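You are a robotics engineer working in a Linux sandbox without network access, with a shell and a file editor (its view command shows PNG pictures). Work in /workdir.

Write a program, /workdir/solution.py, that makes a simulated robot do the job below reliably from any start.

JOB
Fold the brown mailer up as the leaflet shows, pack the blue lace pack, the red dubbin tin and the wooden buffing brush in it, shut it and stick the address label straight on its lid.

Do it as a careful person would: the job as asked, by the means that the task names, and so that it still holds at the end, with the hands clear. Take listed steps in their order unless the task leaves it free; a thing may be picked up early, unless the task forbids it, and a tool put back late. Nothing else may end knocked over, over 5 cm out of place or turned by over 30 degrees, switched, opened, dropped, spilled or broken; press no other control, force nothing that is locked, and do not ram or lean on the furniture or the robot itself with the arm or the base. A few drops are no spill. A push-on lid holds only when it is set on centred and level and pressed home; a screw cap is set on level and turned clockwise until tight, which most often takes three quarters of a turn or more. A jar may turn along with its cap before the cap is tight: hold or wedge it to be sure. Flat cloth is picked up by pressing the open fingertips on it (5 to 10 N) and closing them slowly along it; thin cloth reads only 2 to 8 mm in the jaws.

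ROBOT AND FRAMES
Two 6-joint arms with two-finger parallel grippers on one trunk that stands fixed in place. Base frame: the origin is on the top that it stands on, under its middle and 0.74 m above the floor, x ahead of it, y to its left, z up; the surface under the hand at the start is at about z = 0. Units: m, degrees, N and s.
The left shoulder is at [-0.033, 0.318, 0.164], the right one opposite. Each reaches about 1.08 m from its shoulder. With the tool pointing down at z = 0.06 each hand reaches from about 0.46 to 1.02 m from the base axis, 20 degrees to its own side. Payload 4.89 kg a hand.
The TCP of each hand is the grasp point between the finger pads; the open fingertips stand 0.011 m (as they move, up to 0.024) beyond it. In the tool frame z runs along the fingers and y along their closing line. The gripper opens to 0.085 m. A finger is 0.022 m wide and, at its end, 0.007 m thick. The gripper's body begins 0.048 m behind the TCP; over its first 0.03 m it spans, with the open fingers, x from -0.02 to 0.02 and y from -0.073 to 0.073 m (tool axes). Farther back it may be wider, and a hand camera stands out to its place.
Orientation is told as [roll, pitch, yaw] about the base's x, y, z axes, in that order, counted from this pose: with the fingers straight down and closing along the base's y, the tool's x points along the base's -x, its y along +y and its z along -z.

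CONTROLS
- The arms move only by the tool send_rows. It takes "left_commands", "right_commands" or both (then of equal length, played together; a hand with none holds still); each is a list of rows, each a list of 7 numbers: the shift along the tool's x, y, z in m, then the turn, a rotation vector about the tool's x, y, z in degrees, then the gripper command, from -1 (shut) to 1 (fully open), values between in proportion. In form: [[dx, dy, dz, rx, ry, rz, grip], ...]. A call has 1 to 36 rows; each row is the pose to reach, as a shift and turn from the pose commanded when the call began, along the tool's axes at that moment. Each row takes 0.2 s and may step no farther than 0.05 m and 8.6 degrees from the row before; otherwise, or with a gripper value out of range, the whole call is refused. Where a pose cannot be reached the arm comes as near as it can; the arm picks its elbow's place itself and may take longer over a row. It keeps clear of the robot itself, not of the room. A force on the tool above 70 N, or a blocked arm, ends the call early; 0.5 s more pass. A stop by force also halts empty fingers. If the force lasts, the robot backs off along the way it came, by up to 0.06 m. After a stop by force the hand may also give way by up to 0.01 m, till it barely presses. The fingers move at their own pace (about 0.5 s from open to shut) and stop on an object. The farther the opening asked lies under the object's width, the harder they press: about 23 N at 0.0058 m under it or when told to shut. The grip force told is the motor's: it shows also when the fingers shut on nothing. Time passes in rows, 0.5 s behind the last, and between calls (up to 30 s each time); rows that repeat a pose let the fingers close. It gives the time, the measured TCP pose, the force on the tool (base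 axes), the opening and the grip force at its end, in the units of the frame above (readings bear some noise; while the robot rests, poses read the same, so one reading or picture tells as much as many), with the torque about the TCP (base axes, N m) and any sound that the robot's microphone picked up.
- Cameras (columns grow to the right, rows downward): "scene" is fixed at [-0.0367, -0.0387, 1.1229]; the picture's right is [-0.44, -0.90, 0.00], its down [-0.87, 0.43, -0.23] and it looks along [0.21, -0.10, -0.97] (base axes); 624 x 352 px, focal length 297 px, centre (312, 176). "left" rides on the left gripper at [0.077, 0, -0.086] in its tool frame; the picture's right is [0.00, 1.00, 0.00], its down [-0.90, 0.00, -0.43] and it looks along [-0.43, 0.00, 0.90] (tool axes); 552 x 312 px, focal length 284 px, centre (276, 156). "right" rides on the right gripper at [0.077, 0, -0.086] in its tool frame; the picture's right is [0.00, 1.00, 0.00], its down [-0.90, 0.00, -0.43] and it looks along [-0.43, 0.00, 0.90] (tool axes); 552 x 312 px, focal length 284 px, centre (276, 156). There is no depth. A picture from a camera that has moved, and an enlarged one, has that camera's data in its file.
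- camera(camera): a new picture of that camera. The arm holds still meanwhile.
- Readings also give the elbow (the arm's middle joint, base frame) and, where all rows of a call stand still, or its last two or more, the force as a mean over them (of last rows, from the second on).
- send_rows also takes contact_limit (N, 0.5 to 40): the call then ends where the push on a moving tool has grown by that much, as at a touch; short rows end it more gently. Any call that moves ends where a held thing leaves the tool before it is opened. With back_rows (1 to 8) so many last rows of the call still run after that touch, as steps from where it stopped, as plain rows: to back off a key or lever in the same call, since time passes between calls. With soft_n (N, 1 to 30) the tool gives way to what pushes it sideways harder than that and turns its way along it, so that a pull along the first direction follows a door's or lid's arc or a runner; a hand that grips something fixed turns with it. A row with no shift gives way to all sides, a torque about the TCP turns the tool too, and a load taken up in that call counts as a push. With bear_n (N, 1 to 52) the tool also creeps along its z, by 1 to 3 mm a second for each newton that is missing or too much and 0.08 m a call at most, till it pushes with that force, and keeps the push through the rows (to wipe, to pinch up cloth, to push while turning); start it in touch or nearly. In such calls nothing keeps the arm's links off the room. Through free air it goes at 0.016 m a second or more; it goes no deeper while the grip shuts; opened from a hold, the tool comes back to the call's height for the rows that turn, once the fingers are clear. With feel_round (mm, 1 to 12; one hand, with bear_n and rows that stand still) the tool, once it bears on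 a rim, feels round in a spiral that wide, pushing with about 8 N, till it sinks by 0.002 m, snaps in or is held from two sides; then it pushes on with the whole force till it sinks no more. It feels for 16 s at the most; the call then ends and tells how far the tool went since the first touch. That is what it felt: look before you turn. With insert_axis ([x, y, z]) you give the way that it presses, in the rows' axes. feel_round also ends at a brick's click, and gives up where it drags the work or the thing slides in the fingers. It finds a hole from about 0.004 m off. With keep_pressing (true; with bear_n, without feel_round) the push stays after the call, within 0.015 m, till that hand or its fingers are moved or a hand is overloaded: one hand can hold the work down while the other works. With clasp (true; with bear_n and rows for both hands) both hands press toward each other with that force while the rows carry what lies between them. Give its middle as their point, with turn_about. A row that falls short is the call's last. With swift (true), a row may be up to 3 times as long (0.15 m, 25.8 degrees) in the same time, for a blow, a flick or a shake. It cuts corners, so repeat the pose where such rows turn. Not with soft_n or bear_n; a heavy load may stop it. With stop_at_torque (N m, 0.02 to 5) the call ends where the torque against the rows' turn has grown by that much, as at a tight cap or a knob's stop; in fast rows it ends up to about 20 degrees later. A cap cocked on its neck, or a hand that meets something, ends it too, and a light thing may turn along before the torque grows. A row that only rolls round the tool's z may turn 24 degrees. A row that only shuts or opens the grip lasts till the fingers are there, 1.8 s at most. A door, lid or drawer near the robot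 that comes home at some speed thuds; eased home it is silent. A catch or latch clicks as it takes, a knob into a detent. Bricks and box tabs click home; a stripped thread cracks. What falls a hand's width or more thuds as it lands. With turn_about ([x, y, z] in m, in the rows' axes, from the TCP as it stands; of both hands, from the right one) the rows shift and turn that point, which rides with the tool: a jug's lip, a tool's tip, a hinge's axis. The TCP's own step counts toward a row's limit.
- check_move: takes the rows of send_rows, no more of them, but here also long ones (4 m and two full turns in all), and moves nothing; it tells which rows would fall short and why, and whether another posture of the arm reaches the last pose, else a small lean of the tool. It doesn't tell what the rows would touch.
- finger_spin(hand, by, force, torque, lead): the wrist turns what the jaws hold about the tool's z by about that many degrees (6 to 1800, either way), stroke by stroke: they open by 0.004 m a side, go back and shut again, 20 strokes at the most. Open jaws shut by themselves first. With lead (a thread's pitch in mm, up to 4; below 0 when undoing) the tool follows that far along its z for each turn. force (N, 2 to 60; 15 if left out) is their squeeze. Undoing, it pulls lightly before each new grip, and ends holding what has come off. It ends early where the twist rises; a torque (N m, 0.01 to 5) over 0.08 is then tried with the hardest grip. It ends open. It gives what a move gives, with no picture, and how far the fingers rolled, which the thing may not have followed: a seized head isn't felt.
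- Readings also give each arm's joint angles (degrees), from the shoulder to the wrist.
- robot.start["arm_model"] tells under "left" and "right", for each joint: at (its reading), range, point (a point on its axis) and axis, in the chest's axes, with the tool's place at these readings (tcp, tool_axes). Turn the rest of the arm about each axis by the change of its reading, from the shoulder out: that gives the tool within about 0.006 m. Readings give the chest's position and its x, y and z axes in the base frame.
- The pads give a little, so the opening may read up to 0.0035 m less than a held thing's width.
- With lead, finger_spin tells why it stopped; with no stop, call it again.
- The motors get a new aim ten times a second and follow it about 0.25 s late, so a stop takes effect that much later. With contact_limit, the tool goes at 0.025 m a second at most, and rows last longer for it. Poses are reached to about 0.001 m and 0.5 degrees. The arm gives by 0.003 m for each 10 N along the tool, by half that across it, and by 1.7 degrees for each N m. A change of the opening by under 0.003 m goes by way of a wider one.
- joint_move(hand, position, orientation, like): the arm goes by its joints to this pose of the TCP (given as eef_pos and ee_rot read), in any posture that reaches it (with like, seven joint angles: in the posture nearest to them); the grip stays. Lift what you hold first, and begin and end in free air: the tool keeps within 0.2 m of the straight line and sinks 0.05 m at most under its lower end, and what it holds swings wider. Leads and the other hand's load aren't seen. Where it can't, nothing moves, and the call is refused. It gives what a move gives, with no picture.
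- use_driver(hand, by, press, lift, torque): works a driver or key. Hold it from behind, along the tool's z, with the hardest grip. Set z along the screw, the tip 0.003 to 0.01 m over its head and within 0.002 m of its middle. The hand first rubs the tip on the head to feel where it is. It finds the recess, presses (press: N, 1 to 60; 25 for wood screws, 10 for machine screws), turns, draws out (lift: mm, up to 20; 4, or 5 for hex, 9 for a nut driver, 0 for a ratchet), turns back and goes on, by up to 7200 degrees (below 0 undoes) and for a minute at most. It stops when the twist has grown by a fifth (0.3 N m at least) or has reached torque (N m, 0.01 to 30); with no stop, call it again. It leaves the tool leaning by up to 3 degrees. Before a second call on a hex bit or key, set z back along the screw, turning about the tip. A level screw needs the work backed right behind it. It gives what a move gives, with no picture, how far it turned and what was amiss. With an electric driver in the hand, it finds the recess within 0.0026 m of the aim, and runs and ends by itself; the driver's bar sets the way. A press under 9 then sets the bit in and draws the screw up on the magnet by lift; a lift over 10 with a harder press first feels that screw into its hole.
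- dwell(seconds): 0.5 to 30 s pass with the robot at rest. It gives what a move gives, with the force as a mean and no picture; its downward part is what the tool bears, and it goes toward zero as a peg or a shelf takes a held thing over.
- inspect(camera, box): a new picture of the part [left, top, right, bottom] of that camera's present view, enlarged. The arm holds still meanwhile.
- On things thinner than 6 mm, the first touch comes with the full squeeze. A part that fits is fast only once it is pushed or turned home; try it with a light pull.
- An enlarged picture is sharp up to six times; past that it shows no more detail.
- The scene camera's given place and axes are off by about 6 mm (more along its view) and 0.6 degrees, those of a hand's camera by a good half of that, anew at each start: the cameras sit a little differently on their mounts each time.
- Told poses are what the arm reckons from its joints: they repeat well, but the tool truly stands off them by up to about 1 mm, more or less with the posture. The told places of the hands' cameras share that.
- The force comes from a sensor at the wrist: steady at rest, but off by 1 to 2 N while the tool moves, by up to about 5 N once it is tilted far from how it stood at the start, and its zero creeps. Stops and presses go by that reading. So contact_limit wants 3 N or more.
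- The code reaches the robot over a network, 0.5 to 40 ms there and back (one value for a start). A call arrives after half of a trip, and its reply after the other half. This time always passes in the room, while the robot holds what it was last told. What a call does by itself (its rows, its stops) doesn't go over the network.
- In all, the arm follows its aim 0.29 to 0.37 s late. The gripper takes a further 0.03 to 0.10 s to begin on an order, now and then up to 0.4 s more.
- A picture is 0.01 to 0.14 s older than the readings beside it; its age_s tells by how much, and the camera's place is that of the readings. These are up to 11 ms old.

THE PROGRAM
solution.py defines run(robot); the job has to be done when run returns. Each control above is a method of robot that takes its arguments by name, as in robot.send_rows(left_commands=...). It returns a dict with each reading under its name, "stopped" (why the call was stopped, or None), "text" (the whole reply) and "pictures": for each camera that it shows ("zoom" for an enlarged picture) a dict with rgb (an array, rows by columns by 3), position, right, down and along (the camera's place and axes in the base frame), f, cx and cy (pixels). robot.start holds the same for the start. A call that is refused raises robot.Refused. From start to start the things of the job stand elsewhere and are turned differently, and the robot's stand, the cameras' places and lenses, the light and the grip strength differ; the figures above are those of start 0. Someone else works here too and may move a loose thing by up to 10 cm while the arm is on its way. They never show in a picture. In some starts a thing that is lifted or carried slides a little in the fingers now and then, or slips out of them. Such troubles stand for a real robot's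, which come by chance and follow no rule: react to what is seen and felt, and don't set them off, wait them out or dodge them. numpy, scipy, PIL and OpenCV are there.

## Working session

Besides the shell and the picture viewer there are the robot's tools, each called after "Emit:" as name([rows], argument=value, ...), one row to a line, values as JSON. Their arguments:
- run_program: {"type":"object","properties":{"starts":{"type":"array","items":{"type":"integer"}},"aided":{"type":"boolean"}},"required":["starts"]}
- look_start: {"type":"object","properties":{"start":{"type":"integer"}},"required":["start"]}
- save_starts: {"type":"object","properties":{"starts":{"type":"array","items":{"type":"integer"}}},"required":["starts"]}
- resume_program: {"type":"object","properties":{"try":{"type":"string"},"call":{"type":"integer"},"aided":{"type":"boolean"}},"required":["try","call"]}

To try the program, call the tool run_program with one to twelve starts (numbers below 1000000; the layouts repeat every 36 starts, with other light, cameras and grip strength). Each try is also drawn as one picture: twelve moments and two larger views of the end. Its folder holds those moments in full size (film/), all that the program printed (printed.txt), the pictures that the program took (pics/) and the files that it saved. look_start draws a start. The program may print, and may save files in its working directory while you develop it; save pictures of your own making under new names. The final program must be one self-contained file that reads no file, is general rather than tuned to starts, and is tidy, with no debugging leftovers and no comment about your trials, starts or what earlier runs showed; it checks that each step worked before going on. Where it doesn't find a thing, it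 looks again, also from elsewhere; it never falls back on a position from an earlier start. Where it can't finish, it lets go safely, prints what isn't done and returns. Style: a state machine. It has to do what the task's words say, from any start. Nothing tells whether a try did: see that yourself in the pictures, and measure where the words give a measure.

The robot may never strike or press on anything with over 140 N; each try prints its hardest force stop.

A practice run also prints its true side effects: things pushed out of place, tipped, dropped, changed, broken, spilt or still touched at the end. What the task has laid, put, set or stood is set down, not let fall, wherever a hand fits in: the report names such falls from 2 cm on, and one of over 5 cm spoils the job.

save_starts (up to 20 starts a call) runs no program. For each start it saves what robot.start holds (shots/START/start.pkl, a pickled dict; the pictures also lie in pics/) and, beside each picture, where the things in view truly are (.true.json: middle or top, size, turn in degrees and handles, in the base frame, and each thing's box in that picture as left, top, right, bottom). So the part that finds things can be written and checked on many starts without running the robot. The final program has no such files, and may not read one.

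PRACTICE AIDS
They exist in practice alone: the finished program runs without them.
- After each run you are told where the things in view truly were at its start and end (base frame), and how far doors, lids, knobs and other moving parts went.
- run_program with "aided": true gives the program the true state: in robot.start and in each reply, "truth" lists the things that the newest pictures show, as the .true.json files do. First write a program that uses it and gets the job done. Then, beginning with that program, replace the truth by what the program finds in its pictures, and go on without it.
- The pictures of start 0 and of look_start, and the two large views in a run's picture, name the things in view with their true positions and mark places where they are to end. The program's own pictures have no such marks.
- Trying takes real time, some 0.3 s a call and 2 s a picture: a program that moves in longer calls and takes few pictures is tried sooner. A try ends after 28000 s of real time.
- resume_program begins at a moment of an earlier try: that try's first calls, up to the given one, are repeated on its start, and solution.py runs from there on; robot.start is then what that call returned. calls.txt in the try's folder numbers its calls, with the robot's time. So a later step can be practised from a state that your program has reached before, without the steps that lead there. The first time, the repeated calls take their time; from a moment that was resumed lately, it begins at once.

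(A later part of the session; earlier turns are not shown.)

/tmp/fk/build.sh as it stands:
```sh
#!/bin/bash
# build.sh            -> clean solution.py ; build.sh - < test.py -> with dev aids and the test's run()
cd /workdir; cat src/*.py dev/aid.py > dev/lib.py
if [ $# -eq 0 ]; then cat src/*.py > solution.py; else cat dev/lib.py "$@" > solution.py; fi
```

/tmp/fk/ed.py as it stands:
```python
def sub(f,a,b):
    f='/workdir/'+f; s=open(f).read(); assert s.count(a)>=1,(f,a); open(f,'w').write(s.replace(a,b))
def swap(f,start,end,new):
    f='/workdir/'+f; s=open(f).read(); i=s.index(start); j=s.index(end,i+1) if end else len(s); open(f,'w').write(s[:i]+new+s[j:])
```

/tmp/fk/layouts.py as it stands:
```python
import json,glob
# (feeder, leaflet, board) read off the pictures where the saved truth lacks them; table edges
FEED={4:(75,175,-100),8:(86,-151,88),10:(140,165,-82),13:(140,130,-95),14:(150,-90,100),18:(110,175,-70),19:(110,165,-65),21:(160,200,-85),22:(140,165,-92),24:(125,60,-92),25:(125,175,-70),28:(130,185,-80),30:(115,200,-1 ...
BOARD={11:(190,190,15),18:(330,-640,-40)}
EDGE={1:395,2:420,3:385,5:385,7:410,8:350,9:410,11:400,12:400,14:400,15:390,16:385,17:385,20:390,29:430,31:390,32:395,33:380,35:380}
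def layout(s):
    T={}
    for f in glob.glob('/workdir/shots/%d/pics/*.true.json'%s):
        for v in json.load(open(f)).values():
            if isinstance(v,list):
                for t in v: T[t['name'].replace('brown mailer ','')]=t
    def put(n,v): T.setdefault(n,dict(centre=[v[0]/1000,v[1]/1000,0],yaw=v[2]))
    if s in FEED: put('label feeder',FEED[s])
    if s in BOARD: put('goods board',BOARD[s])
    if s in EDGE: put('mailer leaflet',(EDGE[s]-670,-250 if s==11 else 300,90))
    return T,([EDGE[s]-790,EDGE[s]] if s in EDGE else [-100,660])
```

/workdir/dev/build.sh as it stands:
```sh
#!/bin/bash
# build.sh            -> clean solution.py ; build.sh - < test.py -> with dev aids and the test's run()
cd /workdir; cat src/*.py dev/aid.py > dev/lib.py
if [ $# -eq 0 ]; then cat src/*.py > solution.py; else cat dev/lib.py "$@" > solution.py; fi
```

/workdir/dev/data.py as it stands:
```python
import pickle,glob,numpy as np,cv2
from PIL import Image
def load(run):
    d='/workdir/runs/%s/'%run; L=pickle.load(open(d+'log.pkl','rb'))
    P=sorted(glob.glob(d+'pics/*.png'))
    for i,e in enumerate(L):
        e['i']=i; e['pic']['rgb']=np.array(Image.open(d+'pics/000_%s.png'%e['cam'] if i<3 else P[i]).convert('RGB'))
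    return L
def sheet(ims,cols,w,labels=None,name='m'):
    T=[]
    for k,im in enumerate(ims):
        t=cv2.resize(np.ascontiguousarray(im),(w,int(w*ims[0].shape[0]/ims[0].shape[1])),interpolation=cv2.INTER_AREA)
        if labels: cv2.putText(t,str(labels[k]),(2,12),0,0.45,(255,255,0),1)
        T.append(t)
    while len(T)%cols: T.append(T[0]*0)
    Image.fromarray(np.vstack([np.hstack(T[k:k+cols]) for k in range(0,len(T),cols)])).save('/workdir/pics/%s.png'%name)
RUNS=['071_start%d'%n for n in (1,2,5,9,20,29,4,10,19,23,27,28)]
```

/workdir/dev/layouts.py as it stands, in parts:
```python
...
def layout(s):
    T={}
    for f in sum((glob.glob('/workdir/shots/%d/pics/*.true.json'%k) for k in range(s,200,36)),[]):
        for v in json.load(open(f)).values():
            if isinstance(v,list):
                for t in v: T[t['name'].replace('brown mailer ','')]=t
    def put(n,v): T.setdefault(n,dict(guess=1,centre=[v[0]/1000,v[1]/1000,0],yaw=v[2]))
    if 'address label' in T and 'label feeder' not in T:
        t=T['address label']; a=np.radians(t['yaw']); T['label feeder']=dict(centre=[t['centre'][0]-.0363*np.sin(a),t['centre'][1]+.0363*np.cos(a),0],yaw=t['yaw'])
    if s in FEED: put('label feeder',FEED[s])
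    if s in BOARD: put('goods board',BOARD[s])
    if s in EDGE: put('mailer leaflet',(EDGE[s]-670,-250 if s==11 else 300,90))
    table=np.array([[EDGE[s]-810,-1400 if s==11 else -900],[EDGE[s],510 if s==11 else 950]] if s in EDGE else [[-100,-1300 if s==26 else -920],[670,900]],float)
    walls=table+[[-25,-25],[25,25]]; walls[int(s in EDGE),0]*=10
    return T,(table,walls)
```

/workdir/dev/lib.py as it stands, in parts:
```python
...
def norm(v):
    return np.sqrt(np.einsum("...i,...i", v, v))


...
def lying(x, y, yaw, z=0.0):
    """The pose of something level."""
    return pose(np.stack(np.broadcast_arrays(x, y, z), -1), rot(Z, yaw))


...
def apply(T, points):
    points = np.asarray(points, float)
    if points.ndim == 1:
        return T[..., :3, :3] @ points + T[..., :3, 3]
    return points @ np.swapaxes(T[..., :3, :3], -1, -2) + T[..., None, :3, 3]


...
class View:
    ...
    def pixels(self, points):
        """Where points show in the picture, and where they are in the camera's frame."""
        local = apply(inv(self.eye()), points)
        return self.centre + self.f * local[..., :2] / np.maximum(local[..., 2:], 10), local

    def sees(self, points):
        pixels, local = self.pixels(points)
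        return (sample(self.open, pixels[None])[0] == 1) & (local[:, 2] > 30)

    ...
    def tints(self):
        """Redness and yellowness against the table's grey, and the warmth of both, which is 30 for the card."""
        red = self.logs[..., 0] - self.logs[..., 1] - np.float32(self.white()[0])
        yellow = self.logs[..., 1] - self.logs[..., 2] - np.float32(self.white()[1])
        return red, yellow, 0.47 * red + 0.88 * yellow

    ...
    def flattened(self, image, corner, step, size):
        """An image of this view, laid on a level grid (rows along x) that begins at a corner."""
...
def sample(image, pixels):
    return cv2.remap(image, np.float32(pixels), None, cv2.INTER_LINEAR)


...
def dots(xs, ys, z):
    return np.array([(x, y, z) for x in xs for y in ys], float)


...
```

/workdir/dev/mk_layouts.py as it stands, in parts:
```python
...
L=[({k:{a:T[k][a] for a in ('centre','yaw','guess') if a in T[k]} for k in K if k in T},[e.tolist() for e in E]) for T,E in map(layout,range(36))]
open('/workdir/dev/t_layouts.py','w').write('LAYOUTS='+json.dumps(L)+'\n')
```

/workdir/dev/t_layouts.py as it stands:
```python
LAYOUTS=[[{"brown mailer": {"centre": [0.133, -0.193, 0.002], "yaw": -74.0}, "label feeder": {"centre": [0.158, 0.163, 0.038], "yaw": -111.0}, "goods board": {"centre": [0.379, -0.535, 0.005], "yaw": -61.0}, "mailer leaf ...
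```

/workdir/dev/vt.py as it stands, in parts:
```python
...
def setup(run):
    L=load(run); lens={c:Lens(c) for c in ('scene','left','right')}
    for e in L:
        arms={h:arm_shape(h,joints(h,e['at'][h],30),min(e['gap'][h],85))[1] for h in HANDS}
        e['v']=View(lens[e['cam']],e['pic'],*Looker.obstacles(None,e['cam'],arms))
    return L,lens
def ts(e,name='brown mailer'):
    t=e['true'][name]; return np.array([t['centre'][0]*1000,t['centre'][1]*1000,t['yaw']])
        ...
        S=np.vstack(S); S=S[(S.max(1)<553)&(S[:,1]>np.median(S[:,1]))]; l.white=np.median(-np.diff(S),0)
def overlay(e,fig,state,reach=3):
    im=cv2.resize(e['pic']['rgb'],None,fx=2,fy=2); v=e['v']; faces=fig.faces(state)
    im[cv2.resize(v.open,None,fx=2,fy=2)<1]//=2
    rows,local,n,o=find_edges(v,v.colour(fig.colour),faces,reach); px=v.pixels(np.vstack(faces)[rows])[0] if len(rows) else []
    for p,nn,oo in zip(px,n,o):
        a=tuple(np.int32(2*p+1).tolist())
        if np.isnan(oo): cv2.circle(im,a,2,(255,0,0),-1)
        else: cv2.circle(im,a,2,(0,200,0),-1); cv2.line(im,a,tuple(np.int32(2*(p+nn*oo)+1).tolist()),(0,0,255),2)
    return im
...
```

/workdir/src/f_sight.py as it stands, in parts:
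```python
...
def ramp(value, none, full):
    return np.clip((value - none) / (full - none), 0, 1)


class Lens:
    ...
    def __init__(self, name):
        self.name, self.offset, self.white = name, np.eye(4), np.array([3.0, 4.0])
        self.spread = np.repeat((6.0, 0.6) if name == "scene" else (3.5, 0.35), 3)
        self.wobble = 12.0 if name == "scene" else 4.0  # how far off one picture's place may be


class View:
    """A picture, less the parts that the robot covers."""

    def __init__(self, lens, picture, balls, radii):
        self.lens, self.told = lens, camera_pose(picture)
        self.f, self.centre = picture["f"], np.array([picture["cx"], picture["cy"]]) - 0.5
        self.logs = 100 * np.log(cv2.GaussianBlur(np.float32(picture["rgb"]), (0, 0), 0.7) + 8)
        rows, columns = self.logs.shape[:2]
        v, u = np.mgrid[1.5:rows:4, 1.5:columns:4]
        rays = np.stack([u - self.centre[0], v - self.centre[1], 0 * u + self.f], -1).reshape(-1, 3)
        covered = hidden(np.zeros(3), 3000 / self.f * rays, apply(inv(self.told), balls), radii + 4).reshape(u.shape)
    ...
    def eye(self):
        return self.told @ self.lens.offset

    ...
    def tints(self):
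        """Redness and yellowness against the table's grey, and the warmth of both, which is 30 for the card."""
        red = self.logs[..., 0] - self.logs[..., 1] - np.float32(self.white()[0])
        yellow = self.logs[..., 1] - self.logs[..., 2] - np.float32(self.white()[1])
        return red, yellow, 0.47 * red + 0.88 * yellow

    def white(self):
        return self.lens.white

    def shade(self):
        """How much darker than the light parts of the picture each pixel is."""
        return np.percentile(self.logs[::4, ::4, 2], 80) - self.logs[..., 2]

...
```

View /workdir/pics/m.png

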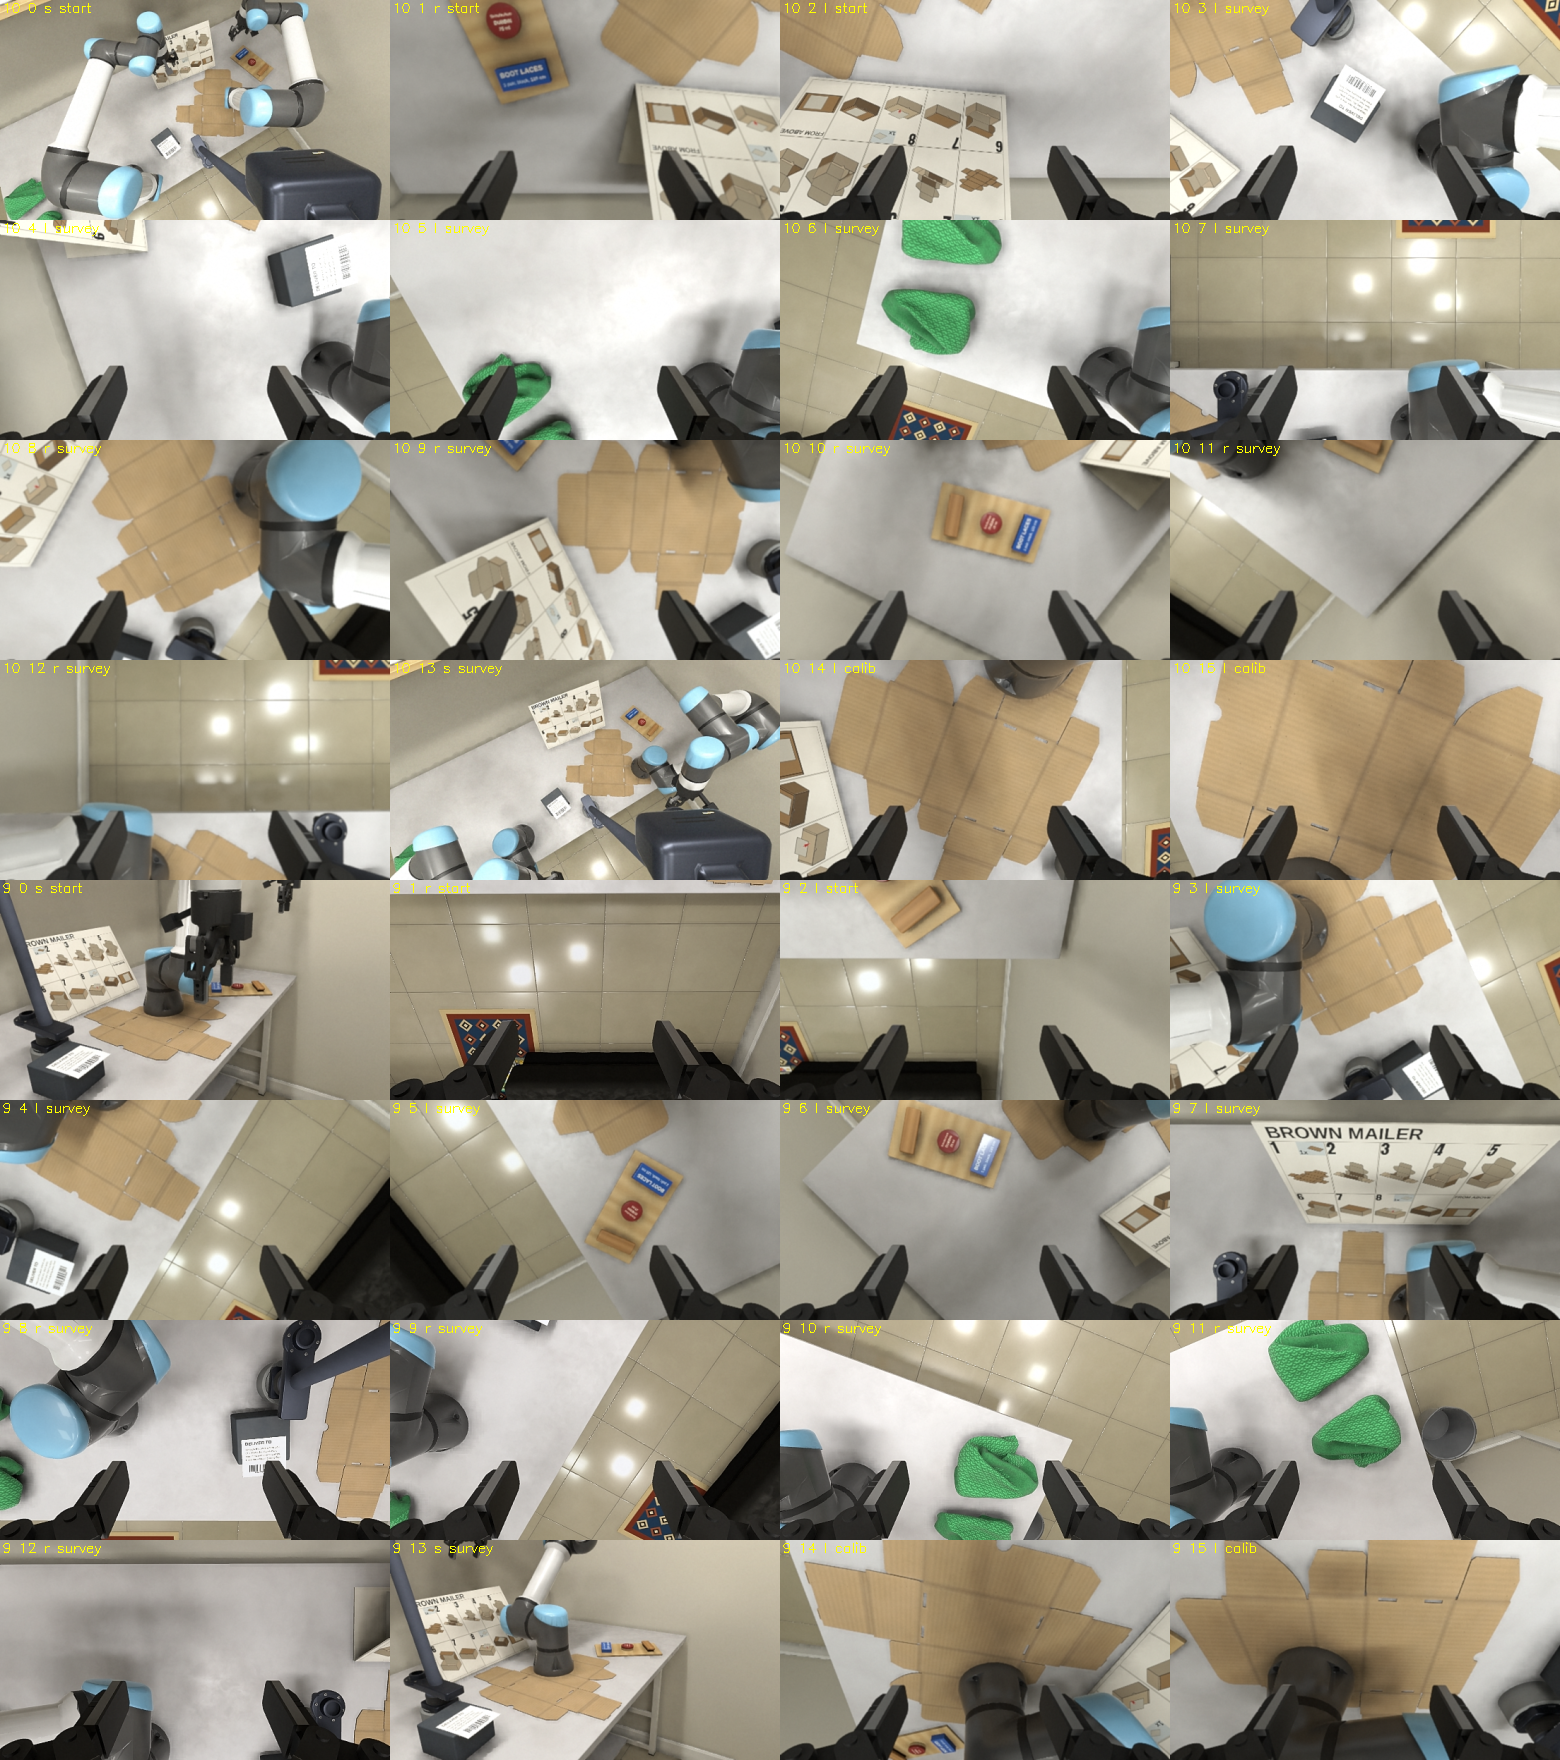

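```bash
cd /workdir/dev && cat layouts.py | head -60; cat > /tmp/s.py <<'E'
import sys; sys.path.insert(0,'/workdir/dev')
exec(open('/workdir/dev/t_layouts.py').read())
for n,(T,(t,w)) in enumerate(LAYOUTS):
    f=lambda k: '(%d,%d,%d)'%(T[k]['centre'][0]*1000,T[k]['centre'][1]*1000,T[k]['yaw'])+('?' if 'guess' in T[k] else '') if k in T else '-'
    print(n,str(t).replace(' ','').replace('.0',''),f('brown mailer'),f('mailer leaflet'),f('label feeder'),f('goods board'))
E
python /tmp/s.py
```

```text
import json,glob,numpy as np
# (feeder, leaflet, board) read off the pictures where the saved truth lacks them; table edges
FEED={4:(88,142,-108),8:(86,-151,88),10:(140,165,-82),13:(140,130,-95),14:(150,-90,100),18:(110,175,-70),19:(110,165,-65),21:(160,200,-85),22:(140,165,-92),24:(125,60,-92),25:(125,175,-70),28:(130,185,-80),30:(115,200,-118),32:(85,-150,92),34:(130,215,-65),35:(110,-150,85)}
BOARD={0:(150,-680,90),24:(130,-740,60),11:(190,190,15),18:(330,-640,-40)}
EDGE={1:395,2:420,3:385,5:385,7:410,8:350,9:410,11:400,12:400,14:400,15:390,16:385,17:385,20:390,29:430,31:390,32:395,33:380,35:380}
def layout(s):
    T={}
    for f in sum((glob.glob('/workdir/shots/%d/pics/*.true.json'%k) for k in range(s,200,36)),[]):
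        for v in json.load(open(f)).values():
            if isinstance(v,list):
                for t in v: T[t['name'].replace('brown mailer ','')]=t
    def put(n,v): T.setdefault(n,dict(guess=1,centre=[v[0]/1000,v[1]/1000,0],yaw=v[2]))
    if 'address label' in T and 'label feeder' not in T:
        t=T['address label']; a=np.radians(t['yaw']); T['label feeder']=dict(centre=[t['centre'][0]-.0363*np.sin(a),t['centre'][1]+.0363*np.cos(a),0],yaw=t['yaw'])
    if s in FEED: put('label feeder',FEED[s])
    if s in BOARD: put('goods board',BOARD[s])
    if s in EDGE: put('mailer leaflet',(EDGE[s]-670,-250 if s==11 else 300,90))
    table=np.array([[EDGE[s]-810,-1400 if s==11 else -900],[EDGE[s],510 if s==11 else 950]] if s in EDGE else [[-100,-1300 if s==26 else -920],[670,900]],float)
    walls=table+[[-25,-25],[25,25]]; walls[int(s in EDGE),0]*=10
    return T,(table,walls)
0 [[-100,-920],[670,900]] (133,-193,-74) (588,-175,-88) (158,163,-111) (379,-535,-61)
1 [[-415,-900],[395,950]] (246,246,89) (-275,300,90)? (184,-106,124) (188,709,-106)
2 [[-390,-900],[420,950]] (262,283,99) (-250,300,90)? (154,-109,98) (102,713,-74)
3 [[-425,-900],[385,950]] (214,370,104) (-285,300,90)? (165,-5,71) (80,807,134)
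4 [[-100,-920],[670,900]] (84,-196,-66) (516,-223,-83) (88,142,-108) (268,-676,-8)
5 [[-425,-900],[385,950]] (215,369,71) (-285,300,90)? (166,27,97) (212,818,-7)
6 [[-100,-920],[670,900]] (169,-240,131) (580,-274,-94) (152,63,-78) (105,-721,153)
7 [[-400,-900],[410,950]] (210,321,77) (-260,300,90)? (162,-63,78) (104,739,154)
8 [[-460,-900],[350,950]] (122,240,-171) (-320,300,90)? (86,-150,88) (88,718,-160)
9 [[-400,-900],[410,950]] (118,269,-2) (-260,300,90)? (130,-46,96) (220,736,-57)
10 [[-100,-920],[670,900]] (130,-205,-122) (549,-173,-96) (132,154,-82) (327,-600,106)
11 [[-410,-1400],[400,510]] (183,-243,114) (-270,-250,90)? (185,-576,83) (190,190,15)?
12 [[-410,-900],[400,950]] (253,410,110) (-270,300,90)? (177,29,69) (118,827,-120)
13 [[-100,-920],[670,900]] (199,-214,-157) (584,-293,-88) (150,95,-83) (131,-743,41)
14 [[-410,-900],[400,950]] (251,335,74) (-270,300,90)? (138,-94,88) (129,742,164)
15 [[-420,-900],[390,950]] (238,384,88) (-280,300,90)? (178,-3,109) (128,845,148)
16 [[-425,-900],[385,950]] (224,304,119) (-285,300,90)? (175,-106,101) (117,725,160)
17 [[-425,-900],[385,950]] (232,300,63) (-285,300,90)? (168,-49,68) (199,732,-93)
18 [[-100,-920],[670,900]] (110,-203,-119) (532,-223,-91) (69,151,-74) (119,-662,-54)
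19 [[-100,-920],[670,900]] (-2,-199,-108) (505,-258,-86) (98,142,-69) (251,-601,-91)
20 [[-420,-900],[390,950]] (259,375,101) (-280,300,90)? (148,-87,105) (116,739,84)
21 [[-100,-920],[670,900]] (76,-171,-90) (585,-158,-93) (138,181,-90) (313,-525,14)
22 [[-100,-920],[670,900]] (102,-204,-113) (545,-202,-92) (102,147,-89) (165,-619,95)
23 [[-100,-920],[670,900]] (70,-220,-87) (549,-170,-83) (164,169,-122) (359,-559,-23)
24 [[-100,-920],[670,900]] (303,-341,96) (581,-268,-87) (144,94,-101) (86,-739,8)
25 [[-100,-920],[670,900]] (75,-234,-29) (507,-257,-90) (114,150,-72) (252,-710,50)
26 [[-100,-1300],[670,900]] (53,-673,-96) (567,-580,-98) (171,-191,-117) (261,-954,107)
27 [[-100,-920],[670,900]] (266,-340,131) (593,-295,-95) (111,106,-86) (246,-688,94)
28 [[-100,-920],[670,900]] (264,-175,120) (561,-169,-89) (141,169,-76) (207,-651,-75)
29 [[-380,-900],[430,950]] (267,350,112) (-240,300,90)? (172,31,82) (48,791,38)
30 [[-100,-920],[670,900]] (14,-224,-70) (509,-123,-105) (120,229,-124) (346,-460,-100)
31 [[-420,-900],[390,950]] (223,353,111) (-280,300,90)? (181,-8,111) (105,752,19)
32 [[-415,-900],[395,950]] (123,218,107) (-275,300,90)? (98,-135,95) (157,632,83)
33 [[-430,-900],[380,950]] (260,248,107) (-290,300,90)? (147,-75,64) (123,750,-90)
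34 [[-100,-920],[670,900]] (139,-235,-50) (584,-169,-82) (144,189,-65) (141,-682,84)
35 [[-430,-900],[380,950]] (122,188,-144) (-290,300,90)? (141,-187,119) (245,676,20)
```

```bash
cd /workdir/dev && ./build.sh && cat > /tmp/s.py <<'E'
import sys; sys.path.insert(0,'/workdir/dev')
from vt import *
def whites(V):
    for l in {v.lens for v in V}:
        S=[]
        for v in V:
            if v.lens is l:
                P=dots(range(-60,340,12),range(-700,701,12),0)
                S.append(sample(v.logs,v.pixels(P)[0][None])[0][v.sees(P)])
        S=np.vstack(S); S=S[(S.max(1)<550)&(S.min(1)>460)]; t=-np.diff(S); w=np.array([3.,4.])
        for r in (16,12,8,6,4):
            near=norm(t-w)<r
            if near.sum()>20: w=np.median(t[near],0)
        l.white=w
ims=[];lab=[]
for r in RUNS:
    L,lens=setup(r); V=[e['v'] for e in L if e['tag'] in('start','survey')]
    if len(V)<8: continue
    whites(V); print(r,[l.white for l in lens.values()], ts(L[-1],'mailer leaflet'))
    tot=0
    for v in V:
        if v.lens.name=='scene': continue
        red,yel,w=v.tints(); ok=v.open*(v.logs.max(2)<556)
        tot=tot+v.flattened(np.dstack([red*ok,yel*ok,ok]),(-700,-1300,0),5,(330,520))
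    m=tot[...,:2]/(tot[...,2:]+1e-3)
    im=np.uint8(np.clip(np.dstack([128+8*m[...,1]]*3),0,255)); im[tot[...,2]<.5]=(0,0,80)
    ims.append(im[::-1,::-1]); lab.append(r)
sheet(ims,3,520,lab)
E
python /tmp/s.py
```

```text
071_start1 [array([-1.7, -2.7], dtype=float32), array([-0.4, -1.1], dtype=float32), array([ 1.3, -0.1], dtype=float32)] [-287.  269.   91.]
071_start2 [array([3.6, 2.7], dtype=float32), array([2. , 1.7], dtype=float32), array([-1.3, -1.8], dtype=float32)] [-259.  252.   80.]
071_start5 [array([ 2.2, -1.9], dtype=float32), array([ 0.9, -3.1], dtype=float32), array([ 0.5, -1.5], dtype=float32)] [-252.  404.   84.]
071_start9 [array([2.6, 3.3], dtype=float32), array([0.7, 2.7], dtype=float32), array([1.8, 1.5], dtype=float32)] [-263.  344.   90.]
071_start20 [array([3.8, 5.8], dtype=float32), array([4.4, 6.3], dtype=float32), array([5.8, 7.4], dtype=float32)] [-288.  254.   96.]
071_start29 [array([3.5, 0.5], dtype=float32), array([5.8, 1.7], dtype=float32), array([4.2, 1.3], dtype=float32)] [-281.  358.   94.]
071_start10 [array([1.8, 3.5], dtype=float32), array([0.5, 1.7], dtype=float32), array([1. , 3.4], dtype=float32)] [ 549. -173.  -96.]
071_start23 [array([2.7, 4.1], dtype=float32), array([2.8, 2.7], dtype=float32), array([1.1, 5.4], dtype=float32)] [ 553. -170.  -83.]
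071_start27 [array([1.3, 1. ], dtype=float32), array([0.2, 0.9], dtype=float32), array([-6.2, -3. ], dtype=float32)] [ 593. -295.  -95.]
071_start28 [array([6.4, 7.6], dtype=float32), array([0.4, 2.3], dtype=float32), array([0.2, 1.7], dtype=float32)] [ 561. -169.  -89.]
```

View /workdir/pics/m.png

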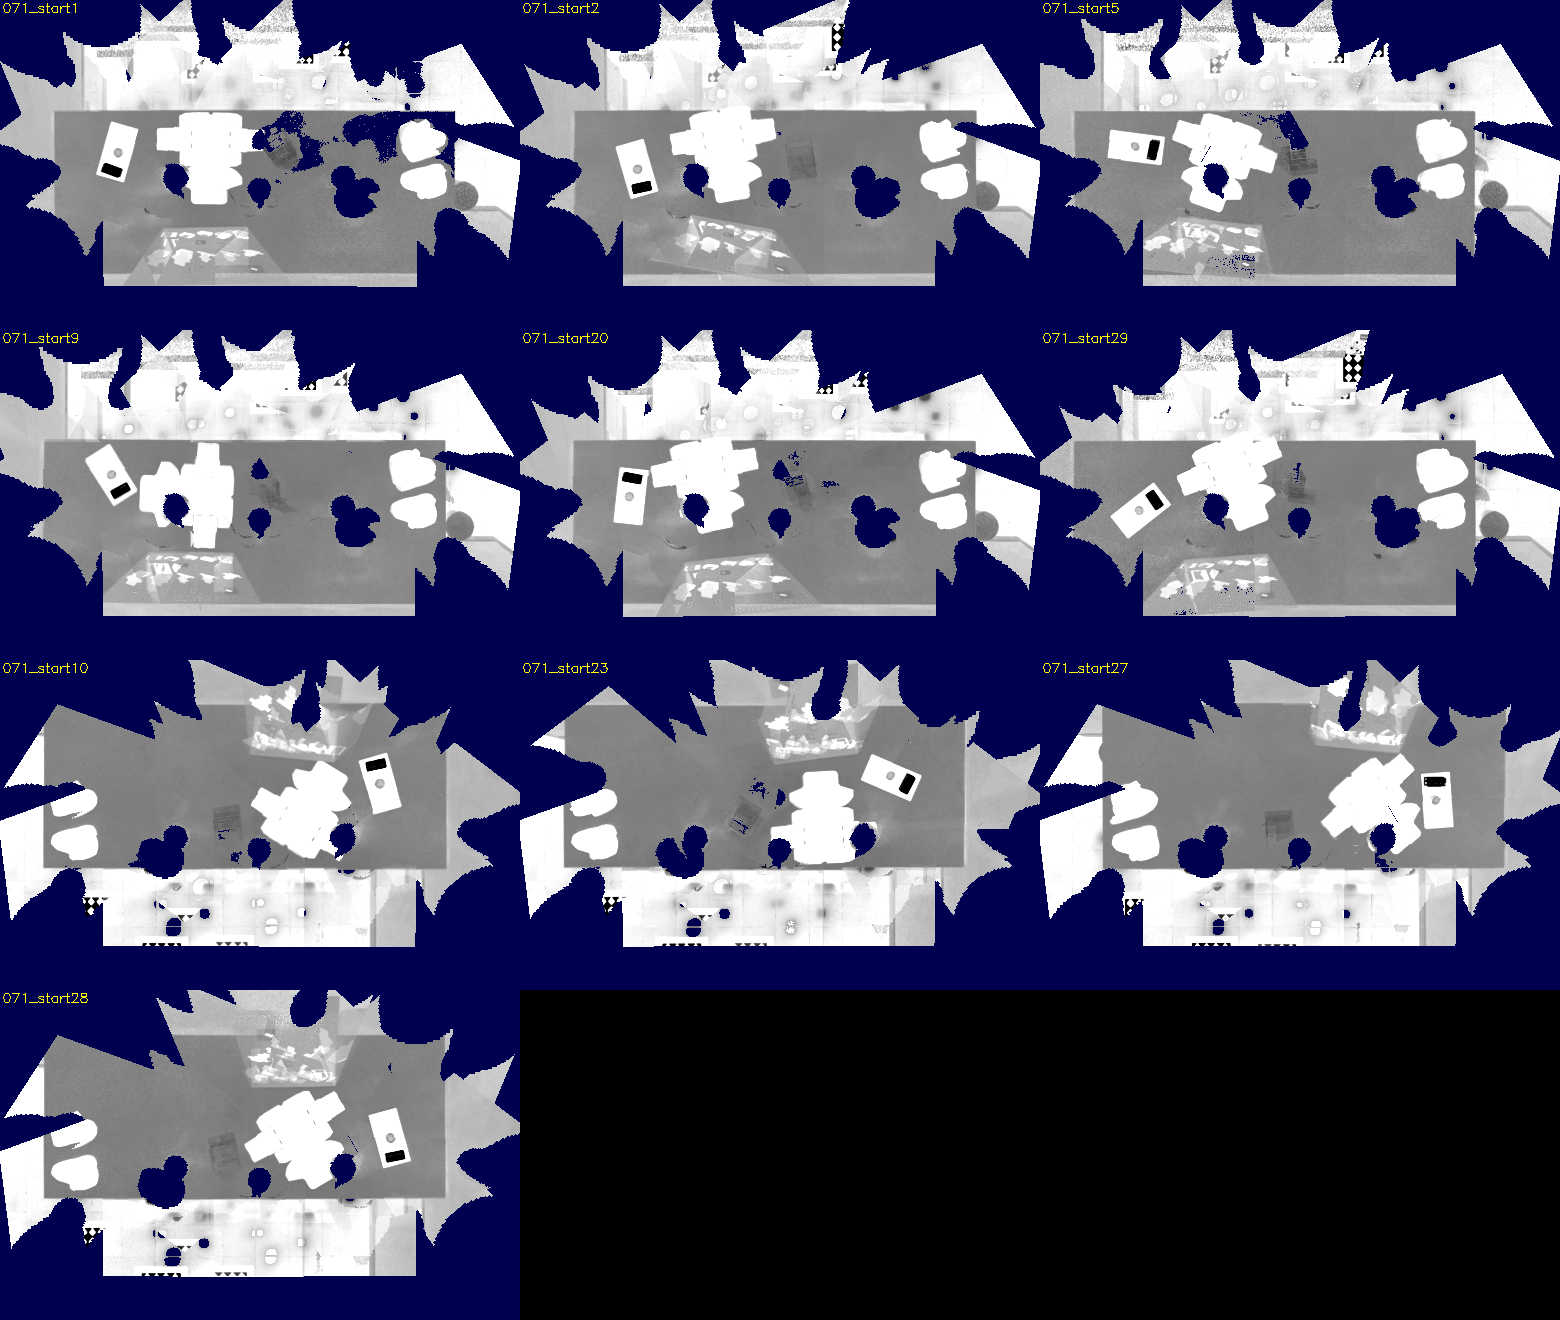

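```bash
cd /workdir && cat dev/ed.py && cat > /tmp/s.py <<'E'
import sys; sys.path.insert(0,'/workdir/dev')
from data import *
ims=[];lab=[]
for r in ('071_start10','071_start9','071_start27'):
    L=load(r); print(r,len(L))
    S=[e for e in L if 'label' in e['tag'] or 'goods' in e['tag'] or e['tag'] in('end','fail') or ('label' in e['folds'] and e['cam']!='scene')]
    for e in S: ims.append(cv2.resize(e['pic']['rgb'],(552,312))); lab.append('%s %d %s %s'%(r[9:],e['i'],e['cam'][0],e['tag'][-22:]))
sheet(ims,5,310,lab)
E
python /tmp/s.py
```

```text
def sub(f,a,b):
    f='/workdir/'+f; s=open(f).read(); assert s.count(a)>=1,(f,a); open(f,'w').write(s.replace(a,b))
def swap(f,start,end,new):
    f='/workdir/'+f; s=open(f).read(); i=s.index(start); j=s.index(end,i+1) if end else len(s); open(f,'w').write(s[:i]+new+s[j:])
071_start10 183
071_start9 126
071_start27 141
```

View /workdir/pics/m.png

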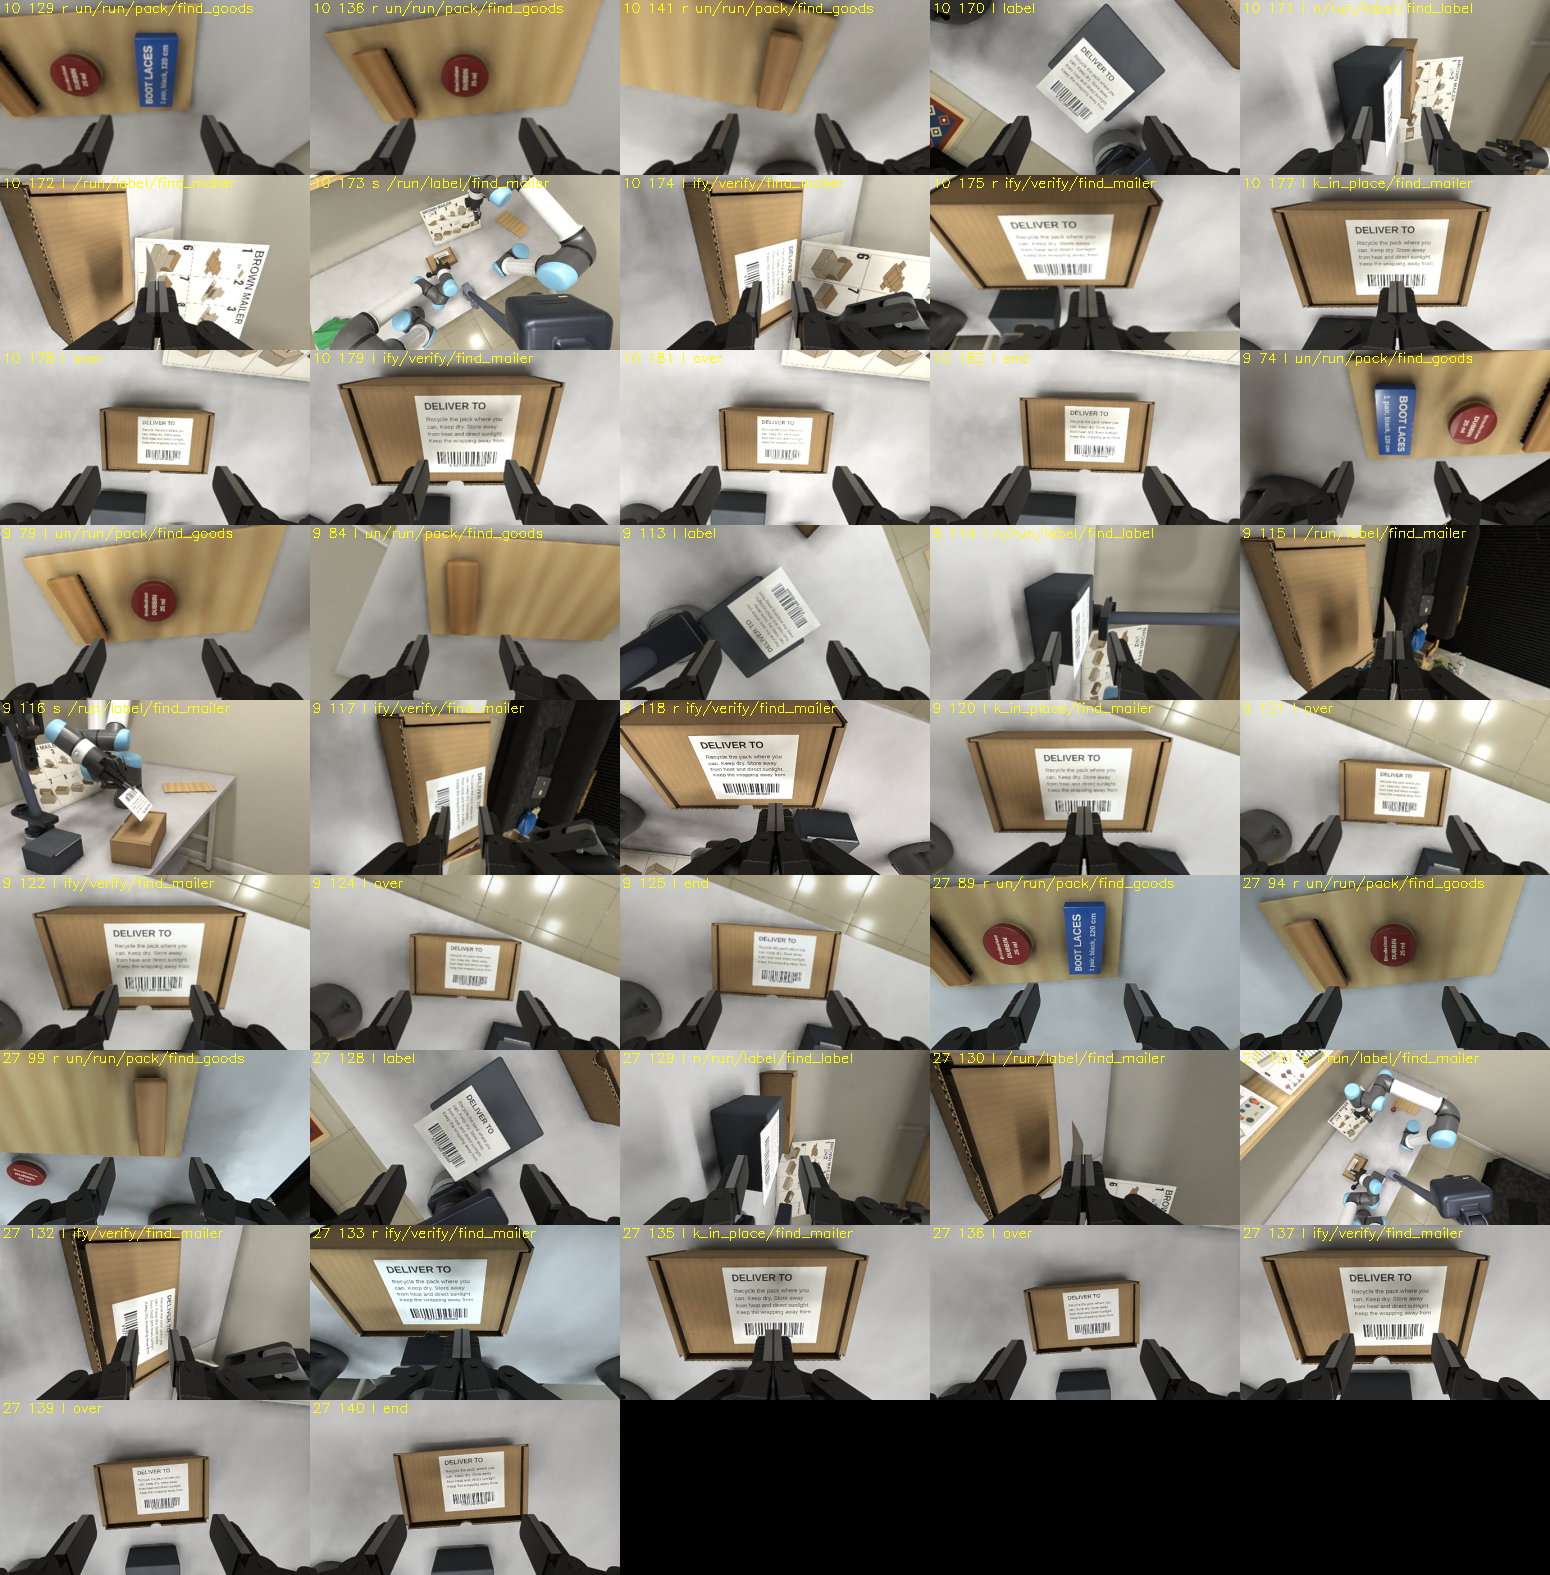

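```bash
cd /workdir/dev && cat > /tmp/e.py <<'E'
from ed import *
swap('dev/vt.py','def whites','def overlay','''def whites(V):
    for l in {v.lens for v in V}: l.balance([v for v in V if v.lens is l])
''')
swap('src/f_sight.py','        self.name, self.offset, self.white','        self.spread','''        self.name, self.offset, self.white, self.balanced = name, np.eye(4), np.float32([2, 2]), False
''')
sub('src/f_sight.py','''place may be

''','''place may be

    def balance(self, views):
        """Finds the commonest near-grey between the robot's feet."""
        points = dots(range(-60, 340, 12), range(-480, 481, 12), 0)
        logs = np.vstack([sample(view.logs, view.pixels(points)[0][None])[0][view.sees(points)] for view in views])
        tints = -np.diff(logs[(logs.max(1) < 550) & (logs.min(1) > 460)])
        for reach in (16, 12, 8, 6, 4):
            near = norm(tints - self.white) < reach
            if near.sum() > 40:
                self.white, self.balanced = np.median(tints[near], 0), True

''')
swap('src/f_sight.py','        red = self.logs','    def shade','''        red, yellow = (self.logs[..., k] - self.logs[..., k + 1] - self.lens.white[k] for k in (0, 1))
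        return red, yellow, 0.47 * red + 0.88 * yellow

''')
E
python /tmp/e.py 2>&1 || PYTHONPATH=. python /tmp/e.py; ./build.sh; cat > /tmp/s.py <<'E'
import sys; sys.path.insert(0,'/workdir/dev')
from vt import *
ims=[];lab=[]
for r in RUNS:
    L,lens=setup(r); V=[e['v'] for e in L if e['tag'] in('start','survey')]; whites(V)
    T=[e for e in L if 'wooden buffing brush' in e['true']]
    if not T: continue
    B=lying(*ts(T[0],'wooden buffing brush')); out=''; n=0
    for e in L:
        if 'buffing brush' in e['folds'] or not (e['tag'] in('start','survey') or 'goods' in e['tag']): continue
        v=e['v']; P=apply(B,dots(range(-35,36,10),(-6,0,6),28)); Q=apply(B,dots(range(-50,51,10),(-38,38),9))
        if v.sees(P).all() and v.sees(Q).all():
            red,yel,w=v.tints(); f=lambda im,P: np.median(sample(im,v.pixels(P)[0][None]))
            out+=' %s(%.0f,%.0f|%.0f,%.0f)'%(e['cam'][0],f(red,P),f(yel,P),f(red,Q),f(yel,Q))
            if e['cam']!='scene' and (n<1 or 'goods' in e['tag']) and len(ims)<48:
                n+=1; c=B[:3,3]-(80,80,-25)
                for im in (e['pic']['rgb'],np.dstack([ramp(red,10,30)*255]*3),np.dstack([ramp(red-.47*yel,-2,10)*255]*3)):
                    ims.append(np.uint8(v.flattened(np.float32(im),c,1,(160,160)))); lab.append(r[9:])
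    print(r,out)
sheet(ims,9,160,lab)
E
python /tmp/s.py
```

```text
Traceback (most recent call last):
  File "/tmp/e.py", line 1, in <module>
    from ed import *
ModuleNotFoundError: No module named 'ed'
071_start1  s(26,41|15,31) l(23,32|13,26) l(26,39|14,29) s(25,42|14,30)
071_start2  s(16,24|15,34) l(26,41|14,31) l(24,36|13,29) s(16,24|14,33)
071_start5  s(25,37|27,34) l(26,40|13,28) s(24,39|26,33)
071_start9  s(8,11|3,6) l(28,42|14,33) l(25,39|13,29) s(7,11|3,5) l(30,45|15,35)
071_start20  l(29,45|15,34) l(28,42|15,33) s(27,43|15,32)
071_start29  l(29,44|16,34) l(29,42|17,33) s(3,5|15,19)
071_start4 
071_start10  s(28,42|15,34) r(26,37|14,30) s(27,43|14,33) r(29,43|18,36)
071_start19 
071_start23  r(27,41|14,32) r(25,37|13,29) s(25,41|10,18)
071_start27  s(28,42|16,33) r(27,39|14,32) r(24,35|13,29) r(24,33|14,31)
071_start28  r(26,36|13,30) r(25,37|13,31) s(27,42|14,31)
```

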